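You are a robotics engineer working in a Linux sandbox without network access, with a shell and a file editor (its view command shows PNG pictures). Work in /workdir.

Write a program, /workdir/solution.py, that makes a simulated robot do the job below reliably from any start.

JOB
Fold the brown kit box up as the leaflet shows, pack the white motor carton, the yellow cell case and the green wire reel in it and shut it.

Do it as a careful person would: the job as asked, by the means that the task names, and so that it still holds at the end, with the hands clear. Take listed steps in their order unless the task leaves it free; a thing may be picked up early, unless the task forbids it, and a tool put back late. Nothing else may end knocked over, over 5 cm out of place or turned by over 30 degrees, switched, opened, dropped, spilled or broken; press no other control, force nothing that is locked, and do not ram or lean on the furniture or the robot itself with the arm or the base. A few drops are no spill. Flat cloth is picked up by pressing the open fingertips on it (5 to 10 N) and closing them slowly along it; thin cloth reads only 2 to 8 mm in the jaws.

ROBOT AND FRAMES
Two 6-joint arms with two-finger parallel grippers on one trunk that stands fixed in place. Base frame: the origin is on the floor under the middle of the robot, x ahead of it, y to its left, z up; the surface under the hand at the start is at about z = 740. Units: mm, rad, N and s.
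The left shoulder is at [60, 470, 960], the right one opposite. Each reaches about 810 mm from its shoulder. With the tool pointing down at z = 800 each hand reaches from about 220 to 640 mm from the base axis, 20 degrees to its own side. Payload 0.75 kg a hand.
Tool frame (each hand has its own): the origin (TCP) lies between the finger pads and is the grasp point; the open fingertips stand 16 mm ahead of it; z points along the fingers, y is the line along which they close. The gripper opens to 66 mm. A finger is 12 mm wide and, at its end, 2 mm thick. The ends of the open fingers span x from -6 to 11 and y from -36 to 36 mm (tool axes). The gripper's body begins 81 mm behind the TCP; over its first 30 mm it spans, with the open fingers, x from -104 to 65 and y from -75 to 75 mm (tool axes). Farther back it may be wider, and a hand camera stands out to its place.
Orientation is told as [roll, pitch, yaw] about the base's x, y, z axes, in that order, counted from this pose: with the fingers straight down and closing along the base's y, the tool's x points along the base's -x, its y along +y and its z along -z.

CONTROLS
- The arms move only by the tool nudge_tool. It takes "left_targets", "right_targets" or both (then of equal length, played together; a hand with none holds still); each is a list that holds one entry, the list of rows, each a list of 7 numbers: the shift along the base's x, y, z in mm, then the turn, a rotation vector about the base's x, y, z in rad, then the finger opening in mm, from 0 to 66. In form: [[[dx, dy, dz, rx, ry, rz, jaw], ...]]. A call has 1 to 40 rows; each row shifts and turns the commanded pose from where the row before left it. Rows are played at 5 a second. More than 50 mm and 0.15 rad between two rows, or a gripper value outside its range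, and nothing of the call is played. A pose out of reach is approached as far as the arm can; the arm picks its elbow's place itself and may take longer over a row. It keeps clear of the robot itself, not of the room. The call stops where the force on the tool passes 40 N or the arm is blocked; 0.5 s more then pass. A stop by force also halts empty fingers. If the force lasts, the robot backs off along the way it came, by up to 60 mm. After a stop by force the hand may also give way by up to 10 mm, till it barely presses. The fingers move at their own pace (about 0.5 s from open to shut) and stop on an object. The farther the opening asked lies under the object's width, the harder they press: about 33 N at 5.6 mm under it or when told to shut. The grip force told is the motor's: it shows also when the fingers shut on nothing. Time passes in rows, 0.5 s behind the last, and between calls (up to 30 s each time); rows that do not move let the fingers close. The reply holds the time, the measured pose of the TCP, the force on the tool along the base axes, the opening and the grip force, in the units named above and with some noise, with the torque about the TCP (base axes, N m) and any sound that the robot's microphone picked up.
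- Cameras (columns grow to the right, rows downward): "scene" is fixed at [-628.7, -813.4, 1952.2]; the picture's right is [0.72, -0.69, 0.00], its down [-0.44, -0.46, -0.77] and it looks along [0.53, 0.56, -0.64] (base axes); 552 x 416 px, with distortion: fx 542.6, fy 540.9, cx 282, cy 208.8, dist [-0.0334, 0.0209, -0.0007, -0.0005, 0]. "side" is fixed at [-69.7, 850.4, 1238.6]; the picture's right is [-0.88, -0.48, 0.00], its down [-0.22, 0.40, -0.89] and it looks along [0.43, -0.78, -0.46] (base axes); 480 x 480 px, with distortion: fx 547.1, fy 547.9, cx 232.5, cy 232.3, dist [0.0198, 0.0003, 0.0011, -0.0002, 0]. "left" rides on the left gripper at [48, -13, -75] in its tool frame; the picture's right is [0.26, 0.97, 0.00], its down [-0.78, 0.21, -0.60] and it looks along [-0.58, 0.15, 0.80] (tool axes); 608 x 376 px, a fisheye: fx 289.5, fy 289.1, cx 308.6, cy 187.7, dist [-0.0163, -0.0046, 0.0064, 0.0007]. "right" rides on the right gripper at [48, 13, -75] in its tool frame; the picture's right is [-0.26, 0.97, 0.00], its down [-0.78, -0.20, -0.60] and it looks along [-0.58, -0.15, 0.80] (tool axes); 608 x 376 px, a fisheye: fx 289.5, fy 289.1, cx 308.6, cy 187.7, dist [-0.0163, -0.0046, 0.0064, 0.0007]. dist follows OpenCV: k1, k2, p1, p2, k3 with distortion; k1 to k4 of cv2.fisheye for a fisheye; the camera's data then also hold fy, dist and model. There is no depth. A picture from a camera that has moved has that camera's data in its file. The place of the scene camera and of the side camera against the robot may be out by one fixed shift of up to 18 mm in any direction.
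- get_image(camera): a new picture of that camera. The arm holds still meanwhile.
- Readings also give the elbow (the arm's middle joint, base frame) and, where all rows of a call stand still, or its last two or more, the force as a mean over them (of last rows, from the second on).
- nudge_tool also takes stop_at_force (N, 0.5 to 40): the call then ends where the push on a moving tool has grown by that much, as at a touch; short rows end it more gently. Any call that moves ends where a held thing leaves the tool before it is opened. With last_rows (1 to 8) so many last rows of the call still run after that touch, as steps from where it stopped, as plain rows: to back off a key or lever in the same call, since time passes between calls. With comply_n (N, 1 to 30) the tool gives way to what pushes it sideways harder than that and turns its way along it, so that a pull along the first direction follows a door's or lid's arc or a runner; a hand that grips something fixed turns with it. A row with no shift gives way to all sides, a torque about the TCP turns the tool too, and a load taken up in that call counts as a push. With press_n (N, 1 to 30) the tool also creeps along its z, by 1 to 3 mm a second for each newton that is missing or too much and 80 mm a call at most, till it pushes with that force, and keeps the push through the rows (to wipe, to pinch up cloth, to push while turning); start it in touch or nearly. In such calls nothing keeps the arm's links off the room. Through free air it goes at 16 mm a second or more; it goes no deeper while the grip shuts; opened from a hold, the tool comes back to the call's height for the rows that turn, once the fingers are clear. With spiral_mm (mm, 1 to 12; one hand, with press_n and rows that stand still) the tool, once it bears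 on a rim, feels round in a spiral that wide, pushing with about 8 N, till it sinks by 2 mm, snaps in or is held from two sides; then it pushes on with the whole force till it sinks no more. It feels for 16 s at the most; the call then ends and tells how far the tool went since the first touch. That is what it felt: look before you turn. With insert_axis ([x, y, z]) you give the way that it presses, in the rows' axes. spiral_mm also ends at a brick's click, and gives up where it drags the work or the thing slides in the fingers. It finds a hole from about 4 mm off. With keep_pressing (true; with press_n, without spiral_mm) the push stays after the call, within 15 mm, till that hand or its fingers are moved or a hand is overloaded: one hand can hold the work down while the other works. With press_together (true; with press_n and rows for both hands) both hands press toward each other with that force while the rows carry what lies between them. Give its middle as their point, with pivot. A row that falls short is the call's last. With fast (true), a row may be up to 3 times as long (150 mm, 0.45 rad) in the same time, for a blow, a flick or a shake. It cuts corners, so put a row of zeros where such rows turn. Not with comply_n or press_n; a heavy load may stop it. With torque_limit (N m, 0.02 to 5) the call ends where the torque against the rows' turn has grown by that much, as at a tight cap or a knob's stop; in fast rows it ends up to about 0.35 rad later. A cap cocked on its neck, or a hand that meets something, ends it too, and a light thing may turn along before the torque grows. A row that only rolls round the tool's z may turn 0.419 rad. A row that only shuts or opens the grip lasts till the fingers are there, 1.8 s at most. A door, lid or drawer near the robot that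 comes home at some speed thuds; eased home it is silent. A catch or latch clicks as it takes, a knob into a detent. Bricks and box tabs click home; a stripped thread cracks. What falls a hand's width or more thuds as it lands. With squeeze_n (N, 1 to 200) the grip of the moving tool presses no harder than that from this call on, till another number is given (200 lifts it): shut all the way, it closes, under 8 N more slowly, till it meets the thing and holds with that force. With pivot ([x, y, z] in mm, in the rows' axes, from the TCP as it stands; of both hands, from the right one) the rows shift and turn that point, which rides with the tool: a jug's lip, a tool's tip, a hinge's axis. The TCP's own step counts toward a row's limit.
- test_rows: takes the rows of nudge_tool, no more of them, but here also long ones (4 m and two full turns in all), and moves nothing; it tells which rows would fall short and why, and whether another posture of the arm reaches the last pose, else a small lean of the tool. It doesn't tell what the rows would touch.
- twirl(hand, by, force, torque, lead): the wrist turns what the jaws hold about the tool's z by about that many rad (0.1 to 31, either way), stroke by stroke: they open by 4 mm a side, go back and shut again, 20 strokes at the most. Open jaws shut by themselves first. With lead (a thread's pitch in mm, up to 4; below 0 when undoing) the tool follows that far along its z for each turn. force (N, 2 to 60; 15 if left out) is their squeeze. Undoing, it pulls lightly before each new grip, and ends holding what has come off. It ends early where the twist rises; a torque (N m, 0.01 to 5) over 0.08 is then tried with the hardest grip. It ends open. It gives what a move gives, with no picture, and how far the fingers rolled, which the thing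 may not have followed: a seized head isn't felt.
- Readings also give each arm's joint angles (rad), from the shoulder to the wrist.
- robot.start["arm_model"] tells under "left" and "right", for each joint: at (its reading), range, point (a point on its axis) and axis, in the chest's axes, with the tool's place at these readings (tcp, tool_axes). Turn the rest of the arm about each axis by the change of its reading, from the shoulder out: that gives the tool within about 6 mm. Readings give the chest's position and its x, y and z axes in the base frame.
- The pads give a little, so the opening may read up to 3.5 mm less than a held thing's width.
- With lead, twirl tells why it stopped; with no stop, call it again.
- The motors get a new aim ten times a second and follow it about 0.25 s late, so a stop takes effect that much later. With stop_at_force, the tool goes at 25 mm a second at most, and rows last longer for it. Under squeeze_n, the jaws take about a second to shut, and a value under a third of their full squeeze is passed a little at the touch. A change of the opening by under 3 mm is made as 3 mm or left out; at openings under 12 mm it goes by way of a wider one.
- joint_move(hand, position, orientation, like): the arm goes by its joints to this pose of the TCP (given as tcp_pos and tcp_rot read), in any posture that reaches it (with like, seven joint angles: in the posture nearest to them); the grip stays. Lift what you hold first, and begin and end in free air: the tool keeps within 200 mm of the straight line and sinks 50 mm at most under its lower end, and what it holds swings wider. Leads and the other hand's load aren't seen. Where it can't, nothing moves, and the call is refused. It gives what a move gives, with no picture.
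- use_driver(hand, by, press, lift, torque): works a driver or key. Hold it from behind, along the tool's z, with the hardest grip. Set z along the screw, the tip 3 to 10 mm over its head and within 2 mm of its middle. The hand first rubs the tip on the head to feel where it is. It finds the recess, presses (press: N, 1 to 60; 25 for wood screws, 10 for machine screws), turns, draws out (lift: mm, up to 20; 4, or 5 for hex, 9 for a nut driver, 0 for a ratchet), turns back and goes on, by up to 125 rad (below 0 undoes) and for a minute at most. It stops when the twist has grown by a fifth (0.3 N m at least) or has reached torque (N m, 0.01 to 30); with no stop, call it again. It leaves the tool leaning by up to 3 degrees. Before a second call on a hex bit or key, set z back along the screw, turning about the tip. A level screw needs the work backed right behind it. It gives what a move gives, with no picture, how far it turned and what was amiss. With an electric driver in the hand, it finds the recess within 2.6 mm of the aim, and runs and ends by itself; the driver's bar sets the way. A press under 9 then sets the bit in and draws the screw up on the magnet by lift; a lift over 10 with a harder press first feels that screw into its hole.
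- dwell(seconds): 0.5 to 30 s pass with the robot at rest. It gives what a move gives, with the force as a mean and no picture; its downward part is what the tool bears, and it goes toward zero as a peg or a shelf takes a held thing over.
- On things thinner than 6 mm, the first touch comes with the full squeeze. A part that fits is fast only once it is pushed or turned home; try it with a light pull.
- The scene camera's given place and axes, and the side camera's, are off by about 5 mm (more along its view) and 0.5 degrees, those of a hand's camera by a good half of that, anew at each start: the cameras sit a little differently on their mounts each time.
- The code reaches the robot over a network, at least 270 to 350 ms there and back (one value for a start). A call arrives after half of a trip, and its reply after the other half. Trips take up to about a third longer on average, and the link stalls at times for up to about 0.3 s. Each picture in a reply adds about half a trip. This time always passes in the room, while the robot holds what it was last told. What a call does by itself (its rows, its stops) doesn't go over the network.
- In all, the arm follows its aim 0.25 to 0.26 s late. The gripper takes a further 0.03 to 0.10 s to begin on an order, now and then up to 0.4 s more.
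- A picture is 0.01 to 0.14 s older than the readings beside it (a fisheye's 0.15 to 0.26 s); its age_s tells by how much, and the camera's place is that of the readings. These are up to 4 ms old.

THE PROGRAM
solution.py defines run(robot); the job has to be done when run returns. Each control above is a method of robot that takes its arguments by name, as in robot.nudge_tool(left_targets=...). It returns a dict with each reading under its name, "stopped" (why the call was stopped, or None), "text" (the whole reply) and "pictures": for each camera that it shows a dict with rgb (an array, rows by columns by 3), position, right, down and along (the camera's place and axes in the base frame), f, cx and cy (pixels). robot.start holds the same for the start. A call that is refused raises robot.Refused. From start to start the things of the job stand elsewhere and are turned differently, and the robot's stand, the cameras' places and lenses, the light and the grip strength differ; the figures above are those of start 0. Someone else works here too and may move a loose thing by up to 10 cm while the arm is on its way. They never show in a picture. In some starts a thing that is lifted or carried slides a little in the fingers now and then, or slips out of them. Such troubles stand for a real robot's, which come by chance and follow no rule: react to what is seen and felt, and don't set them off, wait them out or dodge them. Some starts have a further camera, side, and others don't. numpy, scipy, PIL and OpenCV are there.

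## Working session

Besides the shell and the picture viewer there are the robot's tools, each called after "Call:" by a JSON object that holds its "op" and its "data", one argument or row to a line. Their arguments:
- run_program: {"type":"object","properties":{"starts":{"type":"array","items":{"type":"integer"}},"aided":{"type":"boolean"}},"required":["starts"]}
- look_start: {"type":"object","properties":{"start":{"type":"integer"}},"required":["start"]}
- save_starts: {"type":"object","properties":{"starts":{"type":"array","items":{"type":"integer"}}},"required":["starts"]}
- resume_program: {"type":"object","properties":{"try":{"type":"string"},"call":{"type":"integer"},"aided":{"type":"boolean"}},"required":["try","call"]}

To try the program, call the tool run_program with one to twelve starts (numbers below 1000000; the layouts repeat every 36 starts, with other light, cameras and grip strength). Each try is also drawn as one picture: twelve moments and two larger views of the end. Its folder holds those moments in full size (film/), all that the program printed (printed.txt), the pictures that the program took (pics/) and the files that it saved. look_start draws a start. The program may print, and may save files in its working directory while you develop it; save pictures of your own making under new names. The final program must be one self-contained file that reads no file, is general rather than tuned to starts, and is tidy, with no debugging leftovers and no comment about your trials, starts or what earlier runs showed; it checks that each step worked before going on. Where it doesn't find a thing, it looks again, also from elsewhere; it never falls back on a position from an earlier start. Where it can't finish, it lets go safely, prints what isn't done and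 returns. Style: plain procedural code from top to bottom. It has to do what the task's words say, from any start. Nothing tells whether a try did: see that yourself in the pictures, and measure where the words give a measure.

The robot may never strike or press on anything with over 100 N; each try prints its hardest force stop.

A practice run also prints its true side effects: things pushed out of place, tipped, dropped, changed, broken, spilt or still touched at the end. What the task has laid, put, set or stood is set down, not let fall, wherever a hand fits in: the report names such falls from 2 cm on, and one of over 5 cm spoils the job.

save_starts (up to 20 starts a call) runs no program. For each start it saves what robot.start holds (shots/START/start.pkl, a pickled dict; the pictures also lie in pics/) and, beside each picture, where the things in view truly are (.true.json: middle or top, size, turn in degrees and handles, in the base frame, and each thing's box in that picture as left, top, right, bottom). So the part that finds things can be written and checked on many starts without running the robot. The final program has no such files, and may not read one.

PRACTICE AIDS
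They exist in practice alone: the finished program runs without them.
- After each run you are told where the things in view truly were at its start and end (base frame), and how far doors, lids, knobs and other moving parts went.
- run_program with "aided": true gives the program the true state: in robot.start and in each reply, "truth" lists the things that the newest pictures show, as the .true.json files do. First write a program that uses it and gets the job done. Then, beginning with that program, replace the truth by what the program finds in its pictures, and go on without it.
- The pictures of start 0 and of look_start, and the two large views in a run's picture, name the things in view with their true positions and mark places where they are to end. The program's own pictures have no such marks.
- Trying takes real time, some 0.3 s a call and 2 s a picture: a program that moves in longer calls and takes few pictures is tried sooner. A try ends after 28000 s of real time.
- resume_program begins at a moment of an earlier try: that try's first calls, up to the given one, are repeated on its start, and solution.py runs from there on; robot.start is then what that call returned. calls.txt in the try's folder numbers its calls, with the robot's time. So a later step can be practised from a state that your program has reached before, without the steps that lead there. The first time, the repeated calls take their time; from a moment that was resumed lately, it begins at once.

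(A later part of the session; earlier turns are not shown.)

```bash
cd /workdir; cat src/p1_head.py src/p2_move.py; ls -la cache | tail
```

```text
"""Fold the kit box, pack the motor carton, the cell case and the wire reel in it, and shut it.

Lengths are in mm, forces in N and the box's angles in degrees. The box frame has its origin under the middle of the
box's bottom, +Y toward the lid and z up from the table. The hand cameras do all the looking.
"""
from itertools import product

import cv2
import numpy as np
from scipy.ndimage import binary_fill_holes
from scipy.optimize import least_squares
from scipy.spatial.transform import Rotation

TABLE = 740.0
SIDE = {'left': 1, 'right': -1}
OTHER = {'left': 'right', 'right': 'left'}
TIP = np.array([3.0, 0.0, 16.0])                        # midway between the fingertips, in the tool frame
JOINT_LOW = np.array([-3.04, -1.80, 0.05, -3.04, -1.82, -3.04])
JOINT_HIGH = np.array([3.02, 1.19, 3.07, 3.02, 2.16, 3.02])
STIFFNESS = np.array([130, 200, 600, 36, 100, 25.0])    # N m for each rad
SAG = np.array([0, 3, 1.55, 12.8, 8.1, 60]) / 1000      # rad for each N m of the arm's weight
DEAD_BAND = np.array([2.4, 7.6, 6.3, 1.75, 3.7, 3.4]) / 1000    # rad by which friction lets a joint trail its command
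LOADED_BAND = np.array([0, 1.48, 0.17, 0, 0, 0]) / 1000         # and so much more for each N m that it bears

LINK = {}       # the robot, its last reply, and whether left and right are swapped for a box that lies end for end
ARM = {}        # for each hand: its commanded pose, its aim and its calibration
BOX = {}        # the box's place (x, y, yaw) and the angle of each crease
ITEM = {}       # for each item on the table: x, y, yaw


class Trouble(Exception):
    """A step did not work."""


# ---------------------------------------------------------------- geometry and kinematics

def turn(axis, degrees):
    c, s = np.cos(np.radians(degrees)), np.sin(np.radians(degrees))
    return np.array({'x': [[1, 0, 0], [0, c, -s], [0, s, c]], 'y': [[c, 0, s], [0, 1, 0], [-s, 0, c]],
                     'z': [[c, -s, 0], [s, c, 0], [0, 0, 1]]}[axis])


def rotation(vector):
    return cv2.Rodrigues(np.asarray(vector, float))[0]


def rotvec(matrix):
    return Rotation.from_matrix(matrix).as_rotvec()


def unit(v):
    return np.asarray(v, float) / (np.linalg.norm(v, axis=-1, keepdims=True) + 1e-9)


def heading(degrees):
    return np.array([np.cos(np.radians(degrees)), np.sin(np.radians(degrees))])


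def wrapped(degrees):
    return (degrees + 180) % 360 - 180


def lean(toward, tilt, roll=0):
    """Fingers down, tilted toward a heading. At roll 0 they close across it and the camera looks along it."""
    return turn('z', toward) @ turn('y', 180 - tilt) @ turn('z', roll)


def between(keys, steps):
    """Rows that lead through the given keys, so many steps from each to the next."""
    keys = np.array(keys, float)
    times = np.linspace(0, len(keys) - 1, (len(keys) - 1) * steps + 1)[1:]
    return np.array([np.interp(times, np.arange(len(keys)), column) for column in keys.T]).T


def shoulder(hand):
    return np.array([60.0, 470.0 * SIDE[hand], 960.0])


def chain(hand, q):
    """The TCP, the tool's axes, and a point and an axis for each joint."""
    s, d = -SIDE[hand], np.degrees(q)
    base = turn('z', s * d[0])
    upper = base @ turn('y', d[1])
    fore = upper @ turn('y', d[2])
    twist = fore @ turn('z', s * d[3])
    tool = twist @ turn('y', d[4]) @ turn('z', s * d[5])
    elbow = shoulder(hand) + upper @ [60, 0, 300]
    wrist = elbow + fore @ [0, 0, 300]
    points = np.array([shoulder(hand), shoulder(hand), elbow, wrist, wrist, wrist])
    axes = np.array([s * base[:, 2], base[:, 1], base[:, 1], s * fore[:, 2], twist[:, 1], s * tool[:, 2]])
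    return wrist + 199.7 * tool[:, 2], tool, points, axes


def forward(hand, q):
    return chain(hand, q)[:2]


def inverse(hand, tcp, axes, like=None):
    """Joint angles for a pose of the TCP, or None out of reach."""
    s, upper, bend = -SIDE[hand], np.hypot(60, 300), np.arctan2(60, 300)
    wrist = tcp - 199.7 * axes[:, 2] - shoulder(hand)
    far = np.linalg.norm(wrist)
    at_shoulder = (far ** 2 + upper ** 2 - 300 ** 2) / (2 * far * upper)
    at_elbow = (far ** 2 - upper ** 2 - 300 ** 2) / (2 * upper * 300)
    if max(abs(at_shoulder), abs(at_elbow)) > 1:
        return None
    q1 = np.arctan2(wrist[1], wrist[0])
    q2 = np.arctan2(np.hypot(*wrist[:2]), wrist[2]) - np.arccos(at_shoulder) - bend
    q3 = np.arccos(at_elbow) + bend
    m = (turn('z', np.degrees(q1)) @ turn('y', np.degrees(q2 + q3))).T @ axes
    q = np.array([s * q1, q2, q3, s * np.arctan2(m[1, 2], m[0, 2]), np.arccos(np.clip(m[2, 2], -1, 1)),
                  s * np.arctan2(m[2, 1], -m[2, 0])])
    flipped = np.r_[q[:3], q[3] - np.copysign(np.pi, q[3]), -q[4], q[5] - np.copysign(np.pi, q[5])]
    return flipped if like is not None and np.abs(flipped - like).sum() < np.abs(q - like).sum() else q


def joint_torques(hand, q, force, at):
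    """Torques that a force at a point of the tool takes."""
    tcp, tool, points, axes = chain(hand, q)
    return (np.cross(tcp + tool @ at - points, force) * axes).sum(1) / 1000


def weight(hand, q):
    """The torque of the arm's own weight on each joint."""
    _, tool, points, axes = chain(hand, q)
    links = (((points[1] + points[2]) / 2, 0.8, 2), ((points[2] + points[3]) / 2, 0.9, 3),
             (points[3] + 110 * tool[:, 2] - 12 * tool[:, 0], 1.1, 6))
    return sum((np.cross(middle - points, [0, 0, -9.81 * mass]) * axes).sum(1) * (np.arange(6) < bearers)
               for middle, mass, bearers in links) / 1000


def comfortable(hand, tip, axes):
    """Whether the arm takes this pose well clear of its limits and of a straight wrist."""
    q = inverse(hand, tip - axes @ TIP, axes)
    return q is not None and q[1] < 1.15 and q[2] > 0.42 and abs(q[3]) < 1.7 and 0.3 < q[4] < 2.05 and abs(q[5]) < 2.9


def eased(hand, tip, axes, pitch=1.09):
    """The pose, leant away from the shoulder as far as it takes to keep the upper arm's pitch within this bound."""
    across, strains = np.cross(unit((tip - shoulder(hand)) * [1, 1, 0]), [0, 0, 1]), []
    while len(strains) < 45 and 0 not in strains:
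        leant = rotation(across * np.radians(len(strains))) @ axes
        q = inverse(hand, tip - leant @ TIP, leant)
        strains.append(9 if q is None else max(q[1] - pitch, 0.62 - q[2], 0))
    return tip, rotation(across * np.radians(np.argmin(strains))) @ axes


# ---------------------------------------------------------------- moving the arms

def call(control, **arguments):
    """Calls the robot and keeps its readings and the sounds that it has picked up, which may come with any reply."""
    reply = getattr(LINK['robot'], control)(**arguments)
    LINK['reply'] = {**LINK['reply'], **reply}
    LINK['heard'] += str(reply.get('heard', ''))
    return reply


def real(hand):
    return hand if LINK['mirror'] > 0 else OTHER[hand]


def joints(hand):
    return np.delete(np.array(LINK['reply'][real(hand) + '_joint angles'], float), 2)


def gap(hand):
    return float(np.clip(LINK['reply'][real(hand) + '_finger_gap'], 0, 66))


def tip_pose(hand, q):
    """The true place of the fingertips and the tool's true axes at these joint readings."""
    tcp, axes = forward(hand, q + ARM[hand]['calibration'][:6])
    return tcp + axes @ TIP, axes


def aim(hand):
    return tip_pose(hand, ARM[hand]['q'])


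def reset_command(hand):
    """After a stop the robot commands the pose it stands in; the next free moves correct what is left."""
    q = joints(hand)
    ARM[hand].update(q=q, command=forward(hand, q - 0.85 * SAG * weight(hand, q)), push=np.zeros(3), rests=0)


def take_over(mirror):
    """Starts afresh. With mirror -1 the program works in the room's mirror image, with the hands swapped."""
    LINK['mirror'] = mirror
    for hand in SIDE:
        ARM[hand] = {'calibration': np.zeros(12), 'way': np.zeros(6), 'jaw': 66, 'brightest': -9, 'load': None}
        reset_command(hand)


def command_row(hand, tip, axes, jaw, push=(0, 0, 0), at=TIP):
    """A row that brings the fingertips truly there and pushes so at a point of the tool, for all the arm's give."""
    arm, push = ARM[hand], np.array(push, float)
    offsets = arm['calibration'][:6]
    q = inverse(hand, tip - axes @ TIP, axes, arm['q'] + offsets)
    if q is None or (q - offsets < JOINT_LOW).any() or (q - offsets > JOINT_HIGH).any():
        raise Trouble(f'the {real(hand)} hand cannot reach the place')
    step = q - offsets - arm['q'] + 0.25 * joint_torques(hand, q, push - arm['push'], at) / STIFFNESS
    moved = np.clip(np.abs(step) / 0.0015, 0, 1)
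    way = (1 - moved) * arm['way'] + moved * np.sign(step)
    arm.update(q=q - offsets, way=way, push=push, jaw=jaw, last=(tip, axes, jaw, push, at))
    own = weight(hand, q)
    band = DEAD_BAND + LOADED_BAND * np.abs(own - joint_torques(hand, q, push, at))
    if push[2] < -7:    # a firm press has to outweigh the shoulder's friction while that joint lifts
        push = push + [0, 0, 800 * min(0, way[1]) * STIFFNESS[1] * band[1] / np.hypot(*(tip - shoulder(hand))[:2])]
    lead = band * way + joint_torques(hand, q, push, at) / STIFFNESS - SAG * own
    (old_tcp, old_axes), (tcp, tool) = arm['command'], forward(hand, arm['q'] + lead)
    shift, spin = tcp - old_tcp, rotvec(tool @ old_axes.T)
    shift, spin = unit(shift) * min(np.linalg.norm(shift), 49), unit(spin) * min(np.linalg.norm(spin), 0.148)
    arm['command'] = old_tcp + shift, rotation(spin) @ old_axes
    m = LINK['mirror']
    return np.r_[shift * [1, m, 1], spin * [m, 1, m], jaw].tolist()


def has_eased_off():
    """Whether a hand that should press hard hardly presses: overloaded between two calls, the robot lets up untold."""
    return any(ARM[hand]['push'][2] < -18 and LINK['reply'][real(hand) + '_force'][2] < 6 for hand in SIDE)


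def follow(paths, **options):
    """Plays each hand's path of (tip, axes, jaw[, push[, at]]); a shorter path holds its end."""
    count = max(len(path) for path in paths.values())
    paths = {hand: (path + path[-1:] * count)[:count] for hand, path in paths.items()}
    for start in range(0, count, 40):
        kept = {hand: dict(ARM[hand]) for hand in paths}
        try:
            rows = {real(hand) + '_targets': [[command_row(hand, *pose) for pose in path[start:start + 40]]]
                    for hand, path in paths.items()}
            if 'would fall short' in call('test_rows', **rows)['text']:
                raise Trouble('a pose is out of reach')
            reply = call('nudge_tool', **rows, **options)
        except (Trouble, LINK['robot'].Refused) as why:
            ARM.update(kept)
            raise Trouble(str(why)) from None
        stop = (reply['stopped'] or 'out of reach' in reply['text'] and 'a pose was out of reach'
                or has_eased_off() and 'the robot has eased off')
        if stop:
            for hand in SIDE:
                reset_command(hand)
            if 'left the tool' not in stop:
                raise Trouble(stop)
            played = start + int(stop.split('row ')[1].split()[0])
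            return follow({hand: paths[hand][min(played, count - 1):] if hand in paths else [ARM[hand]['last']]
                           for hand in SIDE}, **options)


def straight(start, end, jaw, twist=0.1):
    """A straight path between two poses."""
    shift, spin = end[0] - start[0], rotvec(end[1] @ start[1].T)
    count = int(max(np.linalg.norm(shift) / 35, np.linalg.norm(spin) / twist)) + 1
    return [(start[0] + shift * k, rotation(spin * k) @ start[1], jaw) for k in np.arange(1, count + 1) / count]


def swing(hand, start, end, jaw):
    """A free path whose turn follows the joints, so that the wrist never wraps round."""
    first = inverse(hand, start[0] - start[1] @ TIP, start[1], ARM[hand]['q'])
    last = inverse(hand, end[0] - end[1] @ TIP, end[1])
    if first is None or last is None:
        raise Trouble(f'the {real(hand)} hand cannot reach the place')
    poses = [forward(hand, first + (last - first) * k)[1] for k in np.linspace(0, 1, 9)]
    spin = sum(np.linalg.norm(rotvec(a @ b.T)) for a, b in zip(poses, poses[1:]))
    count = int(max(np.linalg.norm(end[0] - start[0]) / 35, spin / 0.11)) + 1
    return [(start[0] + (end[0] - start[0]) * k, forward(hand, first + (last - first) * k)[1], jaw)
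            for k in np.arange(1, count + 1) / count]


def correct_command(hand, before):
    """Learns from where a free hand has come to rest: a little from each joint that moved, all from a large error."""
    arm, q = ARM[hand], joints(hand)
    error = q - arm['q']
    arm['rests'] = 1 if np.linalg.norm(tip_pose(hand, q)[0] - aim(hand)[0]) > 13 else arm['rests'] + 1
    if arm['rests'] > 1:
        telling = (np.abs(arm['way']) > 0.9) & (np.abs(q - before) > 0.001)
        error = np.clip(error, -0.02, 0.02) * telling / min(arm['rests'], 4)
    (tcp, axes), (wanted, wanted_axes) = forward(hand, arm['q'] + error), forward(hand, arm['q'])
    arm['command'] = arm['command'][0] + tcp - wanted, axes @ wanted_axes.T @ arm['command'][1]


def travel(goals, height=845):
    """Takes each hand up, over and down to its (tip, axes, jaw)."""
    paths, before = {}, {hand: joints(hand) for hand in goals}
    for hand, (tip, axes, jaw, *_) in goals.items():
        here = aim(hand)
        above = eased(hand, np.r_[here[0][:2], max(here[0][2], height)], here[1])
        over = eased(hand, np.r_[tip[:2], max(tip[2], height)], axes)
        path = straight(here, above, ARM[hand]['jaw']) + swing(hand, above, over, jaw)
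        path += straight(over, (tip, axes), jaw)
        path = [here] + [(*eased(hand, *step[:2]), step[2]) for step in path[:-1]] + path[-1:] * 2
        paths[hand] = [step for a, b in zip(path, path[1:]) for step in straight(a, b, b[2], 0.135)]
    follow(paths)
    for hand in goals:
        correct_command(hand, before[hand])


def lift(hand, rise=60, jaw=None):
    """Takes a hand straight up, after the fingers have had time to move."""
    tip, axes = aim(hand)
    jaw = ARM[hand]['jaw'] if jaw is None else jaw
    follow({hand: [(*eased(hand, tip + [0, 0, z], axes), jaw) for z in (0, 0, 6, rise / 3 + 4, rise * 2 / 3, rise)]})


def watching(hand, spot, toward, tilt, distance, roll=0):
    """The hand's pose from which its camera sees a spot of the table in the part that the open fingers leave free."""
    axes = lean(toward, tilt, roll)
    eye = np.r_[spot[:2], TABLE] - axes @ turn('y', -14) @ [0, 0, distance]
    return (*eased(hand, eye + axes @ (TIP - [48, 0, -75]), axes), 66)


def take_picture(hand):
    return make_view(hand, call('get_image', camera=real(hand))['pictures'][real(hand)])

-rw-r--r-- 1 agent agent  38454785 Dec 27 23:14 083_start14.pkl
-rw-r--r-- 1 agent agent  78717980 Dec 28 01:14 087_start1.pkl
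-rw-r--r-- 1 agent agent  87872249 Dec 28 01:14 087_start2.pkl
-rw-r--r-- 1 agent agent  75056967 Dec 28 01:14 087_start3.pkl
-rw-r--r-- 1 agent agent   7322845 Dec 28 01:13 089_start3.pkl
-rw-r--r-- 1 agent agent   7322845 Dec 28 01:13 091_start3.pkl
-rw-r--r-- 1 agent agent  32950442 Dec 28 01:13 092_start3.pkl
-rw-r--r-- 1 agent agent      8627 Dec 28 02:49 cals.pkl
-rw-r--r-- 1 agent agent  22101847 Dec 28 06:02 fl1.pkl
-rw-r--r-- 1 agent agent 266956720 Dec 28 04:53 fronts.pkl
```

```bash
cd /workdir; cat src/p6_fold.py
```

```text
# ---------------------------------------------------------------- folding

WORK = {'x': 408.0, 'y': 64.0, 'yaw': 180.0}        # where the side walls and the lid are raised
FRONT_WORK = {'x': 432.0, 'y': 42.0, 'yaw': 180.0}  # where the ears are folded and the front wall is rolled
LID_WORK = {'x': 400.0, 'y': 168.0, 'yaw': 180.0}   # where the lid's flaps are folded
TRAY = {'x': 454.0, 'y': 15.0, 'yaw': 90.0}         # where the tray is packed and shut, its lid toward the robot

# For each flap: the hand that bends it and its lean, a point of its crease, its outward heading, its length, and
# the place and the lean of the other hand, which holds the blank down.
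FLAPS = {'side+': ('right', (-90, 4), (86.5, 56), 0, 49, (-60, -20), (90, 36, -50)),
         'side-': ('left', (90, 8), (-86.5, -66), 180, 49, (54, 10), (-90, 34, -45)),
         'inner': ('left', (180, 3), (0, -147.4), -90, 45.6, (0, 25), (-90, 35, -82)),
         'wing+': ('right', (-90, 6), (82, 278), 0, 40.5, (-66, 233), (90, 45, -55)),
         'wing-': ('right', (-90, 6), (-82, 278), 180, 40.5, (62, 233), (90, 30, 98)),
         'flap': ('right', (180, 3), (-28, 313.5), 90, 40.2, (0, 172), (90, 38, 0))}

# The grips on the tray's walls: the hand, its place and its lean, and the wall's thickness.
GRIPS = {'upright': ('left', (50, -88), (180, 4), 10), 'front': ('left', (50, -88), (180, 26), 10),
         'side+': ('left', (86.5, -30), (-90, 20), 3), 'side-': ('right', (-86.5, -30), (-90, 20), 3)}


def pose(tip, axes, jaw, push=(0, 0, 0), at=TIP):
    """A pose of a path, given in the box frame."""
    return world(tip), turned(axes), jaw, turned(np.array(push, float)), at


def fingertips(hand):
    """Where they are, in the box frame."""
    return local(tip_pose(hand, joints(hand))[0])


def lies_at(goal, within):
    """Whether the box lies within so many mm of a place; a degree of yaw counts as 3.6 mm."""
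    errors = BOX['x'] - goal['x'], BOX['y'] - goal['y'], 3.6 * wrapped(BOX['yaw'] - goal['yaw'])
    return np.abs(errors).max() < within


def drag_blank(goal):
    """Slides the blank to a place under the shut fingertips of both hands."""
    def finger(hand, spot, z, force=0, drag=(0, 0, 0)):
        leant = eased(hand, world([*spot, z]), lean(-80 * SIDE[hand], 10, 90 * SIDE[hand]))
        return (*leant, 0, force * (0.55 * np.array(drag) - [0, 0, 1]))

    def awkward(hand, spot):
        """Prefers the middle of the bottom or of the lid, over the table and within easy reach."""
        tip = world([*spot, 0])
        far = np.hypot(*(tip - shoulder(hand))[:2])
        return abs(spot[0]) + abs(spot[1] - 87 + 122 * SIDE[hand]) + 5 * max(0, 330 - tip[0]) + 3 * max(0, far - 590)

    spots = {hand: min(((x, y) for x in range(-60, 61, 15) for y in ys), key=lambda spot: awkward(hand, spot))
             for hand, ys in (('left', (-35, -65, -115) if BOX['side+'] < 40 else (-25,)), ('right', (150, 180, 210)))}
    for hand in SIDE:
        travel({hand: finger(hand, spots[hand], 25)})
    follow({hand: [finger(hand, spots[hand], *key) for key in ((14,), (7,), (3, 3), (3, 7), (3, 7))] for hand in SIDE},
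           squeeze_n=200)
    paths = {hand: [] for hand in SIDE}
    for place in poses_between(dict(BOX), goal):
        before = {hand: world([*spots[hand], 3]) for hand in SIDE}
        BOX.update(place)
        for hand in SIDE:
            paths[hand].append(finger(hand, spots[hand], 3, 7, unit(world([*spots[hand], 3]) - before[hand])))
    follow({hand: paths[hand] + paths[hand][-1:] * 2 + [finger(hand, spots[hand], z) for z in (3, 12, 40, 70)]
            for hand in SIDE})


def pin(hand, spot, leaning, force):
    """Holds the blank down with shut fingertips."""
    axes = eased(hand, world([*spot, 3]), turned(lean(*leaning)))[1]
    travel({hand: (world([*spot, 25]), axes, 0)})
    follow({hand: [(world([*spot, z]), axes, 0, (0, 0, -push))
                   for z, push in ((14, 0), (7, 0), (3, 0), (3, 4), (3, 8), (3, force), (3, force))]}, squeeze_n=200)


def start_flap(name):
    """Breaks the crease of a flat flap: one pad pushes on its edge, then the hand pinches it and rolls inward."""
    hand, leaning, crease, outward, length, held, _ = FLAPS[name]
    frame, apart, most = turn('z', outward), length + 16, 36 if name == 'inner' else 24
    to_holder = unit(np.r_[held - length * heading(outward) - crease, 0])

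    def at(roll, clear=0, rise=0, inward=0, down=0, jaw=16):
        """The inner fingertip 16 mm inside the crease and the outer one at the edge, the lower one on its ground."""
        rolled = frame @ turn('y', -roll)
        half, axes = rolled @ [apart / 2, 0, 0], rolled @ frame.T @ lean(*leaning)
        z = max(3, -apart * heading(roll)[1]) + 5 * heading(leaning[1])[1] + rise
        return pose(np.r_[crease, z] + frame @ [clear - 16, 0, 0] + half, axes, min(length + jaw, 66),
                    inward * to_holder - [0, 0, down], TIP + axes.T @ half * np.clip(-roll / 2 - 1.3, -1, 1))

    travel({hand: at(-6, 0, 105)})
    glance(hand)
    travel({hand: at(-6, 9, 25)})
    follow({hand: [at(-6, 9, rise, 0, down) for rise, down in ((14, 0), (8, 0), (3, 0), (0, 3), (0, 6), (0, 8))]
            + [at(-6, clear, 0, 3, 8) for clear in (7, 5, 3, 1, 0)]
            + [at(-6, 0, 0, inward, 8) for inward in (4, 5.5, 7, 8, 8)]}, squeeze_n=200)
    if (fingertips(hand) - local(aim(hand)[0]))[:2] @ heading(outward) > 5:
        raise Trouble(f'a finger is caught short of the {name} panel')
    follow({hand: [at(roll, 0, 0, 7.5, down) for roll, down in ((-4.5, 8), (-3, 9), (-2, 11))]
            + [at(-1.2, 0, 0, 7.5, 14, jaw) for jaw in (16, 1, 1, 1, 1)]
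            + [at(roll, 0, 0, 7.5, 14, 1) for roll in np.r_[0:most:1.5, most, most]]}, squeeze_n=14)
    if LINK['reply'][real(hand) + '_gripper_force'] < 4:
        raise Trouble(f'the {name} panel slipped from the fingers')
    BOX[name] = 13
    follow({hand: [at(most * (1 + 2 * share) / 3, 0, 0, 7.5 * share, 14 * share, 1) for share in (0.8, 0.5, 0.2, 0)]
            + [at(most / 3, clear, rise, 0, 0, 22) for clear, rise in ((0, 1), (0, 1), (3, 3), (8, 8), (10, 22))]})


def overbend(angle):
    """How far a crease has to be bent to come to rest at this angle."""
    return angle / 0.6 + 12


def bend_flap(name, peak, attempt):
    """One pad bends a flap over to the peak angle, while the other hand holds the blank."""
    hand, leaning, crease, outward, length, _, _ = FLAPS[name]
    frame, origin = turn('z', outward), np.r_[crease, 1.5]
    rolled = frame @ turn('y', 6)
    axes = rolled @ frame.T @ lean(*leaning)

    def at(angle, clear=0, share=1, rise=0):
        """The outer pad on the flap at this angle, or clear outside it, with a share of the force that it takes."""
        (c, s), arm, apart = heading(angle), length - 8, np.interp(angle, [40, 95], [60, 18])
        if angle < 90:
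            x, z = length * c + 1.5 * s, max(length * s - 1.5 * c - 8, -1)
            push = [-share * np.interp(angle, [30, 70], [9, 3.5]), 0, 0]
        else:
            x, z = arm * c + 1.5 * s, arm * s - 1.5 * c
            force = share * ((1.25 * angle + 22) / arm + (length > 45) * np.interp(angle, [125, 145], [0, 8]))
            push = [-force * s, 0, force * c]
        half = rolled @ [apart / 2, 0, 0]
        return pose(origin + frame @ [x + clear, 0, z + 5 * heading(leaning[1])[1] + rise] - half, axes, apart,
                    frame @ push, TIP + axes.T @ half)

    pin(OTHER[hand], *FLAPS[name][5:], 20)
    if BOX[name] < 20 + 20 * (attempt % 2):
        start_flap(name)
    first, angles = BOX[name], np.r_[12:36:3, 36:130:6, 130:peak:2, peak, peak]
    travel({hand: at(first, 10, 0, 25)}, TABLE + (30 if first == 13 else 105))
    approach = ((10, 0, 14), (10, 0, 6), (9, 0, 1), (6, 0, 0), (3, 0, 0), (0, 0.1, 0), (0, 0.3, 0))
    bend = [at(angle, 0, min(1, 0.3 + (angle - first) / 16)) for angle in angles if first < angle <= peak]
    follow({hand: [at(first, *key) for key in approach] + bend}, squeeze_n=200)
    call('dwell', seconds=2)
    BOX[name] = 0.6 * (peak - 12)
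    BOX.update({ear: -38 for ear in PANELS if PANELS[ear][0] == name})
    back = 95 if peak > 130 else 0.6 * peak
    follow({hand: [at(angle, 0, (angle - back) / (peak - back)) for angle in np.linspace(peak, back, 9)[1:]]
            + [at(back, clear, 0, rise) for clear, rise in ((6, 0), (10, 2), (11, 12), (11, 30), (11, 55))]})
    lift(OTHER[hand], 70)


def fold_ear(name, peak):
    """Pinches an ear of an upright side wall from above and turns it in."""
    sx, sy = 1 if name[-1] == '+' else -1, -1 if name.startswith('front') else 1
    hand, radius = ('left', 42) if sy < 0 else ('right', 39)
    pin(OTHER[hand], (0, 225 if sy < 0 else -165), (100 * sy, 10, 90 * sy), 8)

    def at(angle, jaw, z=30):
        tip = np.array([86.5 * sx, 88 * sy, 0]) + turn('z', angle * sx * sy) @ [0, sy * radius, z]
        return (*eased(hand, world(tip), turned(lean((90 + max(angle, -10)) * sx * sy, 0))), jaw)

    found, first = np.clip(BOX[name], -30, 90), np.clip(BOX[name], -10, 90)
    travel({hand: at(found, 56, 70)})
    follow({hand: [at(found, 56, z) for z in (55, 42, 30, 30)] + [at(first, jaw) for jaw in (50, 30, 0, 0, 0)]},
           squeeze_n=200)
    if not 1 < gap(hand) < 8:
        raise Trouble(f'the {name} panel is not between the fingers')
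    follow({hand: [at(angle, 0) for angle in np.r_[np.linspace(first, peak, 24)[1:], peak]]})
    call('dwell', seconds=2)
    BOX[name] = 88
    follow({hand: [at(angle, 0) for angle in np.linspace(peak, 88, 9)[1:]]
            + [at(88, 24, z) for z in (30, 30, 45, 65, 90)]})
    lift(OTHER[hand])


def astride(inside, z, tilt, apart, inward=0, down=0, jaw=None):
    """The left hand over the front wall: its inner fingertip so far inside the crease, the hand leaning out by tilt."""
    rolled = turn('x', tilt)
    half, axes = rolled @ [0, apart / 2, 0], rolled @ lean(180, 3)
    jaw = apart if jaw is None else jaw
    return pose([-45, inside - 91.5, z] - half, axes, jaw, (0, inward, -down), TIP + axes.T @ half)


def pinch_wall(z):
    """Closes the left fingers on the front wall and its inner wall at this height."""
    closing = (18, 19), (15, 16), (12, 13), *[(8.4, 10)] * 4
    follow({'left': [astride(inside, z, 0, apart, 0, 3, 0) for inside, apart in closing]})


def press_tabs(y):
    """The left hand holds the front wall closed and the right presses on its top. Tells whether the tabs went home."""
    def ridge(z, force=0):
        return world([66, y, z]) + 2 * np.sign(axes[2, 1]) * axes[:, 1], axes, 0, (0, 0, -force)

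    axes, home = eased('right', world([66, y, 52]), turned(lean(225, 32, -90)), 1.0)[1], False
    travel({'right': ridge(72)}, 812)
    follow({'right': [ridge(*key) for key in ((66,), (62,), (58,), (56, 4), (55, 8), (54, 12), (53, 16))],
            'left': [astride(8.4, 19, 0, 10, 0, 3, 0)]}, squeeze_n=8)
    top = fingertips('right')[2]
    try:
        for force in (24, 28, 31, 33):
            if 'click' not in LINK['heard'] and fingertips('right')[2] > 46:
                follow({'right': [ridge(52, force - less) for less in (3, 1, 0)],
                        'left': [astride(8.4, 17, 0, 10, 0, 10, 0)]})
        entered = 'click' in LINK['heard'] or 46 < fingertips('right')[2] < top - 2.8
        follow({'left': [astride(8.4, 17, 0, 10, 0, 0, jaw) for jaw in (0, 12, 12, 15, 15)], 'right': [ridge(52, 24)]})
        if entered:     # the tabs go all the way only once the wall is let go
            follow({'right': [ridge(51, force) for force in (23, 26, 28, 28, 28)]})
            home = True
    except Trouble as why:
        print(f'pressing the tabs home: {why}')
    follow({'right': [ridge(*key) for key in ((53, 12), (55, 4), (60,), (68,), (78,))],
            'left': [astride(8.4, 19, 0, 10, jaw=15)]})
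    for hand in SIDE:
        correct_command(hand, joints(hand))
    return home


def roll_front():
    """Raises the front wall, rolls its inner wall over the ears, pinches both and presses the tabs home."""
    pin('right', *FLAPS['inner'][5:], 20)
    LINK['heard'] = ''
    if BOX['front'] + BOX['inner'] < 22:
        start_flap('inner')
    if BOX['front'] < 30:   # the shut fingers push the wall up from under its edge and open on the way over it
        rise = [(-120, 12, 31, 0, 0, 0), (-109, 2.5, 31, 0, 0, 0), (-105, 2.5, 31, 0, 1, 0), (-98, 6, 33, 0, 3, 0),
                (-90, 22, 35, 0, 3, 0), (-79, 40, 35, 0, 2, 0), (-60, 55, 35, 0, 2, 0), (-38, 63, 35, 0, 1, 0),
                (-30, 67, 35, 30, 1, 0), (-22, 70, 35, 62, 1, 0), (0, 70, 35, 62, 1, 0), (16, 68, 35, 62, 1, 1),
                (31, 62, 35, 55, 2, 2)]
    else:                   # the outer finger sets the wall upright while the inner one stays clear above it
        rise = [(-14, 92, 45, 66, 0, 0), (-8, 80, 45, 66, 0, 0), (12, 80, 45, 66, 1, 0), (28, 80, 45, 66, 3, 0),
                (43, 80, 45, 66, 4, 0), (41, 67, 38, 55, 4, 1)]
    roll = [(35, 54, 30, 44, 2, 4), (34, 44, 22, 39.5, 0, 7), (31, 35, 17, 35, 0, 7), (25, 27, 10, 28, 0, 5),
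            (20, 22, 4, 22, 0, 3)]
    travel({'left': astride(*rise[0])})
    BOX.update(front=52, top=39, inner=78)
    follow({'left': [astride(*key) for key in between(rise + roll, 3)]}, squeeze_n=200)
    pinch_wall(20)
    lift('right', 75)
    for z in (12, 9):       # a weak grip needs the longer lever near the inner wall's edge
        if gap('left') > 13:
            follow({'left': [astride(20, height, 0, 24, 0, 2) for height in np.linspace(20, z, 4)]})
            pinch_wall(z)
            call('dwell', seconds=4)
    if not 5 < gap('left') < 13:
        raise Trouble('the inner wall did not close')
    follow({'left': [astride(8.4, 19, 0, 10, 0, 3, 0)] * 2}, squeeze_n=8)
    for y in fingertips('left')[1] + np.array([1.3, -2.2, -5.5, 4.5]):
        if press_tabs(y) or 'click' in LINK['heard'] and press_tabs(y):
            BOX.update(front=90, top=92, inner=87)
            break
    follow({'left': [astride(8.4, z, 0, 10, jaw=jaw) for z, jaw in ((20, 30), (20, 50), (40, 50), (65, 50), (85, 50))]},
           squeeze_n=200)
    lift('right')


def on_lid(back, lid, along, outside=0):
    """A point so far along the lid and outside it, with the back wall and the lid at these angles."""
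    c, s = heading(back + lid)
    return np.r_[0, [91.5, 1.5] + 49.1 * heading(back) + along * np.array([c, s]) + outside * np.array([s, -c])]


def tipped(point, angle):
    """A point of the tray, with the tray tipped about the foot of its front wall."""
    return turn('x', angle) @ np.add(point, [0, 93, 0]) - [0, 93, 0]


def on_wall(grip, z=22, jaw=0, angle=0):
    """A hand astride a wall of the tray, with the tray tipped by this angle."""
    _, spot, leaning, _ = GRIPS[grip]
    return pose(tipped([*spot, z], angle), turn('x', angle) @ lean(*leaning), jaw)


def take_wall(grip, squeeze):
    hand, _, _, thickness = GRIPS[grip]
    travel({hand: on_wall(grip, 75, 36)})
    keys = (58, 36), (40, 36), (28, 34), (22, 20), *[(22, 0)] * 5
    follow({hand: [on_wall(grip, z, jaw) for z, jaw in keys]}, squeeze_n=squeeze)
    if not 0.4 * thickness < gap(hand) < thickness + 5:
        raise Trouble('the wall is not between the fingers')


def leave_wall(grip):
    follow({GRIPS[grip][0]: [on_wall(grip, z, 28) for z in (22, 22, 22, 40, 60, 85)]}, squeeze_n=200)


def raise_lid():
    """Tips the tray by its front wall so that a finger gets under the lid, and creases back wall and lid upward."""
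    def under(angle, back, lid, clear=0):
        tilt = np.interp(angle + back + lid, [30, 80], [45, 35])
        slope = max(angle + back + lid, 114 - tilt)
        edge = tipped(on_lid(back, lid, 173, 1.5), angle)
        return pose(edge + np.r_[-10, (clear + 2) * heading(slope - 90) - 18 * heading(slope)], lean(-105, tilt, 90), 0)

    take_wall('upright', 22)
    follow({'left': [on_wall('upright', angle=angle) for angle in np.linspace(0, 22, 8)]})
    travel({'right': under(22, -6, -3, 35)}, 900)
    keys = between([(22, -6, -3, 35), (22, -6, -3, 0), (22, 6, 4, 0), (18, 22, 10, 0), (10, 42, 12, 0), (3, 66, 12, 0),
                    (0, 90, 14, 0), (0, 90, 30, 0), (0, 90, 47, 0)], 4)
    follow({'right': [under(*key) for key in keys], 'left': [on_wall('upright', angle=key[0]) for key in keys]})
    BOX.update(back=38, lid=18)
    follow({'right': [under(0, *key) for key in between([(90, 47, 0), (72, 34, 0), (52, 20, 0), (44, 18, 45)], 4)]})
    lift('right')
    leave_wall('upright')


def slide_tray(goal):
    """Slides the tray by its front wall, or by a side wall where that is out of reach."""
    grips = [grip for grip in ('front', 'side+', 'side-') if comfortable(GRIPS[grip][0], *on_wall(grip)[:2])]
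    grip, path = (grips + ['front'])[0], []
    take_wall(grip, 12)
    for place in poses_between(dict(BOX), goal, 14):
        BOX.update(place)
        path.append(on_wall(grip))
    follow({GRIPS[grip][0]: path + path[-1:]})
    leave_wall(grip)
```

```bash
cd /workdir; cat src/p7_pack.py src/p8_run.py; wc final.py
```

```text
# ---------------------------------------------------------------- the items

def spot_item(views, name):
    """Notes where an item lies, if one of the views shows it clearly."""
    place, score = max((find_item(view, name) for view in views), key=lambda found: found[1])
    if score > 1.5:
        ITEM[name] = place
    return score > 1.5


def search_item(name):
    """Looks over the table for an item from one place after another."""
    places = (380, 380, 0, 0), (520, 380, 0, 18), (420, 400, 50, 10), (420, 200, 0, 5), (560, 250, -30, 25)
    for x, y, toward, tilt in places:
        if spot_item(both_pictures({hand: (x, y * SIDE[hand]) for hand in SIDE}, toward, tilt, 360), name):
            return
    raise Trouble(f'the {name} was not found')


def grasp_plan(name, hand, place, goal, headings):
    """The hand's axes at an item and at its goal, with the least lean and twist that the arm takes at both."""
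    towards = range(-180, 180, 15) if name == 'wire reel' else (place[2], place[2] + 180)
    for skew in ((0,), (-20, 20), (-40, 40)):
        plans = []
        for tilt, aside, toward, roll, final in product(range(0, 41, 8), skew, towards, (0, 180), headings):
            ends = ((np.r_[place[:2], TABLE + 9], lean(toward + aside, tilt, roll + aside)),
                    (goal, lean(final + aside, tilt, roll + aside)))
            if all(comfortable(hand, tip + [0, 0, rise], axes) for tip, axes in ends for rise in (0, 80)):
                twists = [inverse(hand, tip - axes @ TIP, axes)[5] for tip, axes in ends]
                plans.append((tilt + 5 * np.abs(twists).sum(), len(plans), ends[0][1], ends[1][1]))
        if plans:
            return min(plans)[2:]
    raise Trouble(f'the {name} is out of reach')


def carry(name, goal, headings):
    """Looks at an item from close by, takes it across its width and sets it down with the fingertips at the goal."""
    width = ITEMS[name][1]
    hand = 'left' if ITEM[name][1] > 0 else 'right'
    for _ in range(5):
        here, (grip, final) = np.r_[ITEM[name][:2], TABLE + 9], grasp_plan(name, hand, ITEM[name], goal, headings)
        travel({hand: (*eased(hand, here - 105 * grip[:, 2], grip), 66), OTHER[hand]: post(OTHER[hand])})
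        place, score = find_item(take_picture(hand), name, here[:2], 140)
        if score < 1.3:
            search_item(name)
            continue
        ITEM[name] = place
        if np.linalg.norm(place[:2] - here[:2]) < 15:
            break
    else:
        raise Trouble(f'the {name} was not seen from close by')
    here, (grip, final) = np.r_[ITEM[name][:2], TABLE + 9], grasp_plan(name, hand, ITEM[name], goal, headings)
    travel({hand: (here + [0, 0, 50], grip, 66)}, TABLE + 59)
    follow({hand: [(here + [0, 0, z], grip, 66) for z in (35, 20, 8, 0, 0)] + [(here, grip, 0)] * 6}, squeeze_n=25)

    def check_hold():
        if not width - 8 < gap(hand) < width + 4:
            ARM[hand]['load'] = None
            raise Trouble(f'the {name} is not in the fingers')

    check_hold()
    ARM[hand]['load'] = here, grip
    follow({hand: [(here + [0, 0, z], grip, 0) for z in (3, 8, 14, 14)]})
    check_hold()
    travel({hand: (goal + [0, 0, 62], final, 0)}, TABLE + 74)
    check_hold()
    follow({hand: [(goal + [0, 0, z], final, 0) for z in (45, 25, 10, 3, 0)] + [(goal, final, 0, (0, 0, -3))] * 2})
    ARM[hand]['load'] = None
    follow({hand: [(goal + [0, 0, z], final, min(66, width + 9)) for z in (0, 0, 0, 12, 35, 60, 90)]}, squeeze_n=200)
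    ITEM[name] = np.r_[goal[:2], np.degrees(np.arctan2(final[1, 1], final[0, 1])) + 90]


def in_the_way(place):
    """Whether an item here would meet the blank on its way to the work place, or a hand that folds it there."""
    def near(box, margin, front_margin):
        x, y, _ = local(np.r_[place[:2], TABLE], box)
        return np.hypot(max(abs(x) - 136, 0), max(y - 354, -196 - front_margin - y, 0)) < 43 + margin

    return near(WORK, 30, 25) or any(near(box, 8, 0) for box in poses_between(BOX, WORK, 20) + [BOX, FRONT_WORK])


def free_spot(name, views):
    """The nearest place out of the way where the pictures show bare table."""
    def bare(spot):
        disc = table_points(spot[0] + np.arange(-56, 57, 8), spot[1] + np.arange(-56, 57, 8))
        disc = disc[np.linalg.norm(disc[..., :2] - spot, axis=-1) < 60]
        own = np.linalg.norm(disc[:, :2] - ITEM[name][:2], axis=1) < 70
        brown = np.max([sample(mask, project(view, disc)) for view, mask in zip(views, masks)], 0)
        return (own | (brown > 0.5)).all()

    side, masks = np.sign(ITEM[name][1]), [filtered(view)['brown'] for view in views]
    spots = [np.array([x, side * y], float) for x in range(300, 601, 15) for y in range(340, 561, 15)]
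    for spot in sorted(spots, key=lambda spot: np.linalg.norm(spot - ITEM[name][:2])):
        apart = min(np.linalg.norm(spot - ITEM[other][:2]) for other in ITEMS if other != name)
        if apart > 105 and not any(in_the_way(spot + [0, dy]) for dy in (-12, 12)) and bare(spot):
            return spot
    raise Trouble(f'there is no free place for the {name}')


def clear_the_way(views):
    """Finds the items and sets those aside that lie where the blank is to be folded."""
    for name in ITEMS:
        if not spot_item(views, name):
            search_item(name)
    for name in ITEMS:
        work(f'moving the {name} aside', lambda: not in_the_way(ITEM[name]),
             lambda attempt: carry(name, np.r_[free_spot(name, views), TABLE + 9], (-30, 0, 30)))


def unpacked():
    """The items that do not lie flat on the box's bottom, clear of its walls."""
    travel({'left': watching('left', world([0, 35, 0]), 0, -9, 340)})
    view, loose = take_picture('left'), []
    for name, (length, width, _) in ITEMS.items():
        place, score = find_item(view, name, world([0, 0, 0])[:2], 110, TABLE + 3)
        if score > 1.3:
            ITEM[name] = place
        c, s = np.abs(heading(place[2] - BOX['yaw']))
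        size = np.array([width, width] if name == 'wire reel' else [length * c + width * s, length * s + width * c])
        if score <= 1.5 or (np.abs(local(np.r_[place[:2], TABLE])[:2] - [0, 7]) + size / 2 > 80).any():
            loose.append(name)
    return loose


def pack():
    """Sets the items side by side in the tray, looking into it after each."""
    boxes = sorted(list(ITEMS)[1:], key=lambda name: -ITEM[name][1])
    slots = dict(zip(['wire reel'] + boxes, ((0, 52, 12), (32, -21, 12), (-31, -21, 12))))
    loose = list(ITEMS)
    for _ in range(8):
        try:
            bring_to(TRAY)
            carry(loose[0], world(slots[loose[0]]), (BOX['yaw'] - 90,))
        except Trouble as why:
            print(f'packing the {loose[0]}: {why}')
            let_go()
        look()
        loose = unpacked()
        if not loose:
            return travel({'left': post('left')})
    raise Trouble('not in the box: ' + ', '.join(loose))


# ---------------------------------------------------------------- shutting

def lower_lid():
    """Each hand forks a wing: the rear fingertip carries the lid over while the front one folds the wing in."""
    def fork(hand, back, lid, along, outside, x, toward, tilt, roll, squeeze=0):
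        """The rear fingertip so far along the lid, outside it and to the side; the hand leans in from that side."""
        s = SIDE[hand]
        axes = turn('x', max(back + lid, 117) - 125) @ lean(90 + s * toward, tilt, s * roll)
        rear = on_lid(back, lid, along, outside) + [s * x, 0, 0]
        return pose(rear + 30 * s * axes[:, 1], axes, 60, (-s * squeeze, 0, 0))

    def both(keys, steps):
        follow({hand: [fork(hand, *key) for key in between(keys, steps)] for hand in SIDE}, squeeze_n=200)

    back, lid = BOX['back'] - 2, min(BOX['lid'] - 2, 30)
    start = back, lid, 135, 13, 120, 82, 63, -94
    if BOX['lid'] < 33:
        rise = [(back, lid, 135, 13, 70, 82, 63, -94), (58, 22, 125, 13, 70, 94, 49, -88),
                (75, 25, 108, 6, 68, 108, 41, -86), (86, 26, 94, 3, 64, 108, 41, -72)]
        over = [(90, 27, 90), (90, 56, 90)]
    else:   # a lid that has sprung open again leans further, so its wings have to go in sooner
        rise, over = [(back, 38, 120, 13, 70, 94, 49, -88)], [(55, 44, 90), (65, 42, 93), (90, 40, 93), (90, 56, 90)]
    for hand in SIDE:
        travel({hand: fork(hand, *start)}, 900)
    both([start, *rise, (*over[0], 3, 58, 108, 41, -68)], 4)
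    both([(*over[0], 3, x, 108, 41, -68, squeeze) for x, squeeze in ((58, 0), (46, 1), (34, 3))], 4)
    both([(*key, 3, 34, 108, 41, -68, 3) for key in over], 12)
    BOX.update(back=90, lid=71)
    both([(90, 56, 90, 3, 34, 108, 41, -68), (90, 56, 90, 3, 50, 108, 41, -66),
          (90, 63, 102, 3, 54, 108, 41, -52), (90, 72, 115, 3, 54, 108, 41, -42),
          (90, 72, 115, 12, 62, 108, 41, -42), (90, 72, 115, 55, 85, 108, 41, -42)], 4)


def tuck_flap():
    """With one fingertip on the lid, the other pad steers the flap in behind the front wall; then it presses shut."""
    def at(lid, outside=0, clear=0, force=0):
        """The jaws open as the lid levels out, lest they pinch its end and hold it up."""
        _, y, z = on_lid(90, lid, 173)
        jaw = 52 + 4 * (lid > 71) + 10 * (lid > 80)
        z += 4.8 + clear - (jaw - 1.5 - outside) / np.tan(np.radians(lid))
        return pose([42, y + jaw / 2 - 1.5 - outside, z], lean(180, 42), jaw, (0, 0, -force))

    lid = min(BOX['lid'], 73)
    travel({'left': at(lid, 22, 35)}, 900)
    follow({'left': [at(lid, *key) for key in between([(22, 35), (20, 3), (5, 3), (-2, 2)], 3)]
            + [at(angle, -2, 0, 2) for angle in np.r_[lid:73:2, 73:81, 80]]
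            + [at(angle, outside, 0, 3) for angle, outside in ((81, 7), (82, 8), (84, 8), (86, 8), (88, 8), (90, 8))]
            + [at(90, 8, 0, force) for force in (5, 7, 7, 7)]})
    BOX['lid'] = 89
    follow({'left': [at(90, outside, clear) for outside, clear in ((8, 0), (8, 8), (12, 25), (20, 50), (20, 70))]})


def press_shut():
    """Presses the lid and then the front wall's top down; tells whether both lay as high as on a shut box."""
    def at(z, share=0):
        return world([40, y, z]), axes, 0, (0, 0, -force * share)

    axes, heights = eased('left', world([40, -86, 35]), turned(lean(180, 25, -90)))[1], []
    for y, force in ((-62, 9), (-86, 24)):
        travel({'left': at(80)}, TABLE + 85)
        follow({'left': [at(70), at(62), at(56), at(54, 0.3), at(53, 0.6), at(53, 0.8)] + [at(53, 1)] * 3},
               squeeze_n=200)
        heights.append(fingertips('left')[2])
        follow({'left': [at(53, 0.5), at(54), at(62), at(80)]})
    return heights[0] < 58 and heights[1] > 46


# ---------------------------------------------------------------- the job

def let_go():
    """Puts back what a hand carries, opens the fingers a little and lifts both hands clear."""
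    for hand in SIDE:
        load, ARM[hand]['load'] = ARM[hand]['load'], None
        try:
            if load:
                travel({hand: (*load, 0)}, TABLE + 74)
            if aim(hand)[0][2] < TABLE + 220:
                lift(hand, 70, min(66, gap(hand) + 12))
        except Trouble as why:
            print(f'letting go with the {real(hand)} hand: {why}')


def work(what, done, step, changed=(), tries=3):
    """Does a step, with a fresh look after each go, until the pictures show that it has worked."""
    for attempt in range(tries):
        if done():
            return
        try:
            step(attempt)
        except Trouble as why:
            print(f'{what}: {why}')
            let_go()
        look(*changed)
    if not done():
        raise Trouble(f'{what} did not work')


def bring_to(place, within=10):
    """Slides the box to a place, where it lies within the hands' reach and clear of the robot's stand."""
    try:
        work('sliding the box into place', lambda: lies_at(place, within),
             lambda _: (slide_tray if BOX['back'] > 28 else drag_blank)(place), tries=6)
    except Trouble:
        if not lies_at(place, 16):
            raise


def fold(place, what, done, step, changed, tries=4):
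    """Like work, with the box brought to the place before each go."""
    work(what, done, lambda attempt: bring_to(place, 7 if attempt else 10) or step(attempt), changed, tries)


def fold_flap(place, name, angle, least):
    """Folds a flap so that it stays near the angle, and goes on till it is seen to stand over the least."""
    def step(attempt):
        if attempt and name[-1] == '+' and BOX[name] < 20:  # the table's edge may have been in a finger's way
            bring_to({**place, 'x': place['x'] + 20 * (BOX['x'] < place['x'] + 10)}, 8)
        else:
            bring_to(place, 7 if attempt else 10)
        bend_flap(name, overbend(angle + 3 * (BOX[name] > 0.8 * least)), attempt)

    ears = [ear for ear in PANELS if PANELS[ear][0] == name]
    work(f'folding the {name} panel', lambda: BOX[name] > least, step, [name] + ears, 12)


def fold_tray():
    """Side walls up, ears in, and the front wall rolled over its ears and locked."""
    for name in ('side+', 'side-'):
        fold_flap(WORK, name, 89, 84)
    for name in ('front ear+', 'front ear-', 'back ear+', 'back ear-'):
        fold(FRONT_WORK, f'folding the {name} panel', lambda: BOX[name] > 78,
             lambda attempt: fold_ear(name, 155 + 4 * attempt), [name])
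    fold(FRONT_WORK, 'rolling the front wall', lambda: BOX['front'] > 80 and BOX['top'] + BOX['inner'] > 165,
         lambda _: roll_front(), ['front'], 6)


def crease_lid():
    """Creases the lid's wings and flap, raises the lid and turns the tray round for packing."""
    for name in ('wing+', 'wing-'):
        fold_flap(LID_WORK, name, 74, 66)
    fold_flap(LID_WORK, 'flap', 91, 84)
    fold(WORK, 'raising the lid', lambda: BOX['back'] > 28, lambda _: raise_lid(), ['back'])
    bring_to(TRAY)


def shut():
    """Lowers the lid with its wings inside, tucks the flap in and presses it shut."""
    def step(attempt):
        LINK['pressed'] = False
        if BOX['back'] > 80 and BOX['lid'] > 80:
            LINK['pressed'] = press_shut()
        elif BOX['back'] > 80 and BOX['lid'] > 60:
            tuck_flap()
        elif BOX['back'] > 80:
            BOX.update(back=48, lid=40)
        else:
            bring_to({**TRAY, 'x': TRAY['x'] + 8 * min(attempt, 2)}, 7)   # the stand may have been in a hand's way
            lower_lid()

    def is_shut():
        """The lid lay low under the finger, it has stayed down, and it hides every item."""
        return LINK['pressed'] and BOX['back'] > 80 and BOX['lid'] >= 86 and len(unpacked()) == len(ITEMS)

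    work('shutting the lid', is_shut, step, ['back'], 9)
    travel({'left': post('left')})


def run(robot):
    LINK.update(robot=robot, reply=robot.start, heard='', pressed=False)
    take_over(1)
    try:
        clear_the_way(calibrate())
        fold_tray()
        crease_lid()
        pack()
        shut()
        print('The box is folded, packed and shut.')
    except Trouble as why:
        let_go()
        print(f'Not done: {why}.')
 1493 10794 76501 final.py
```

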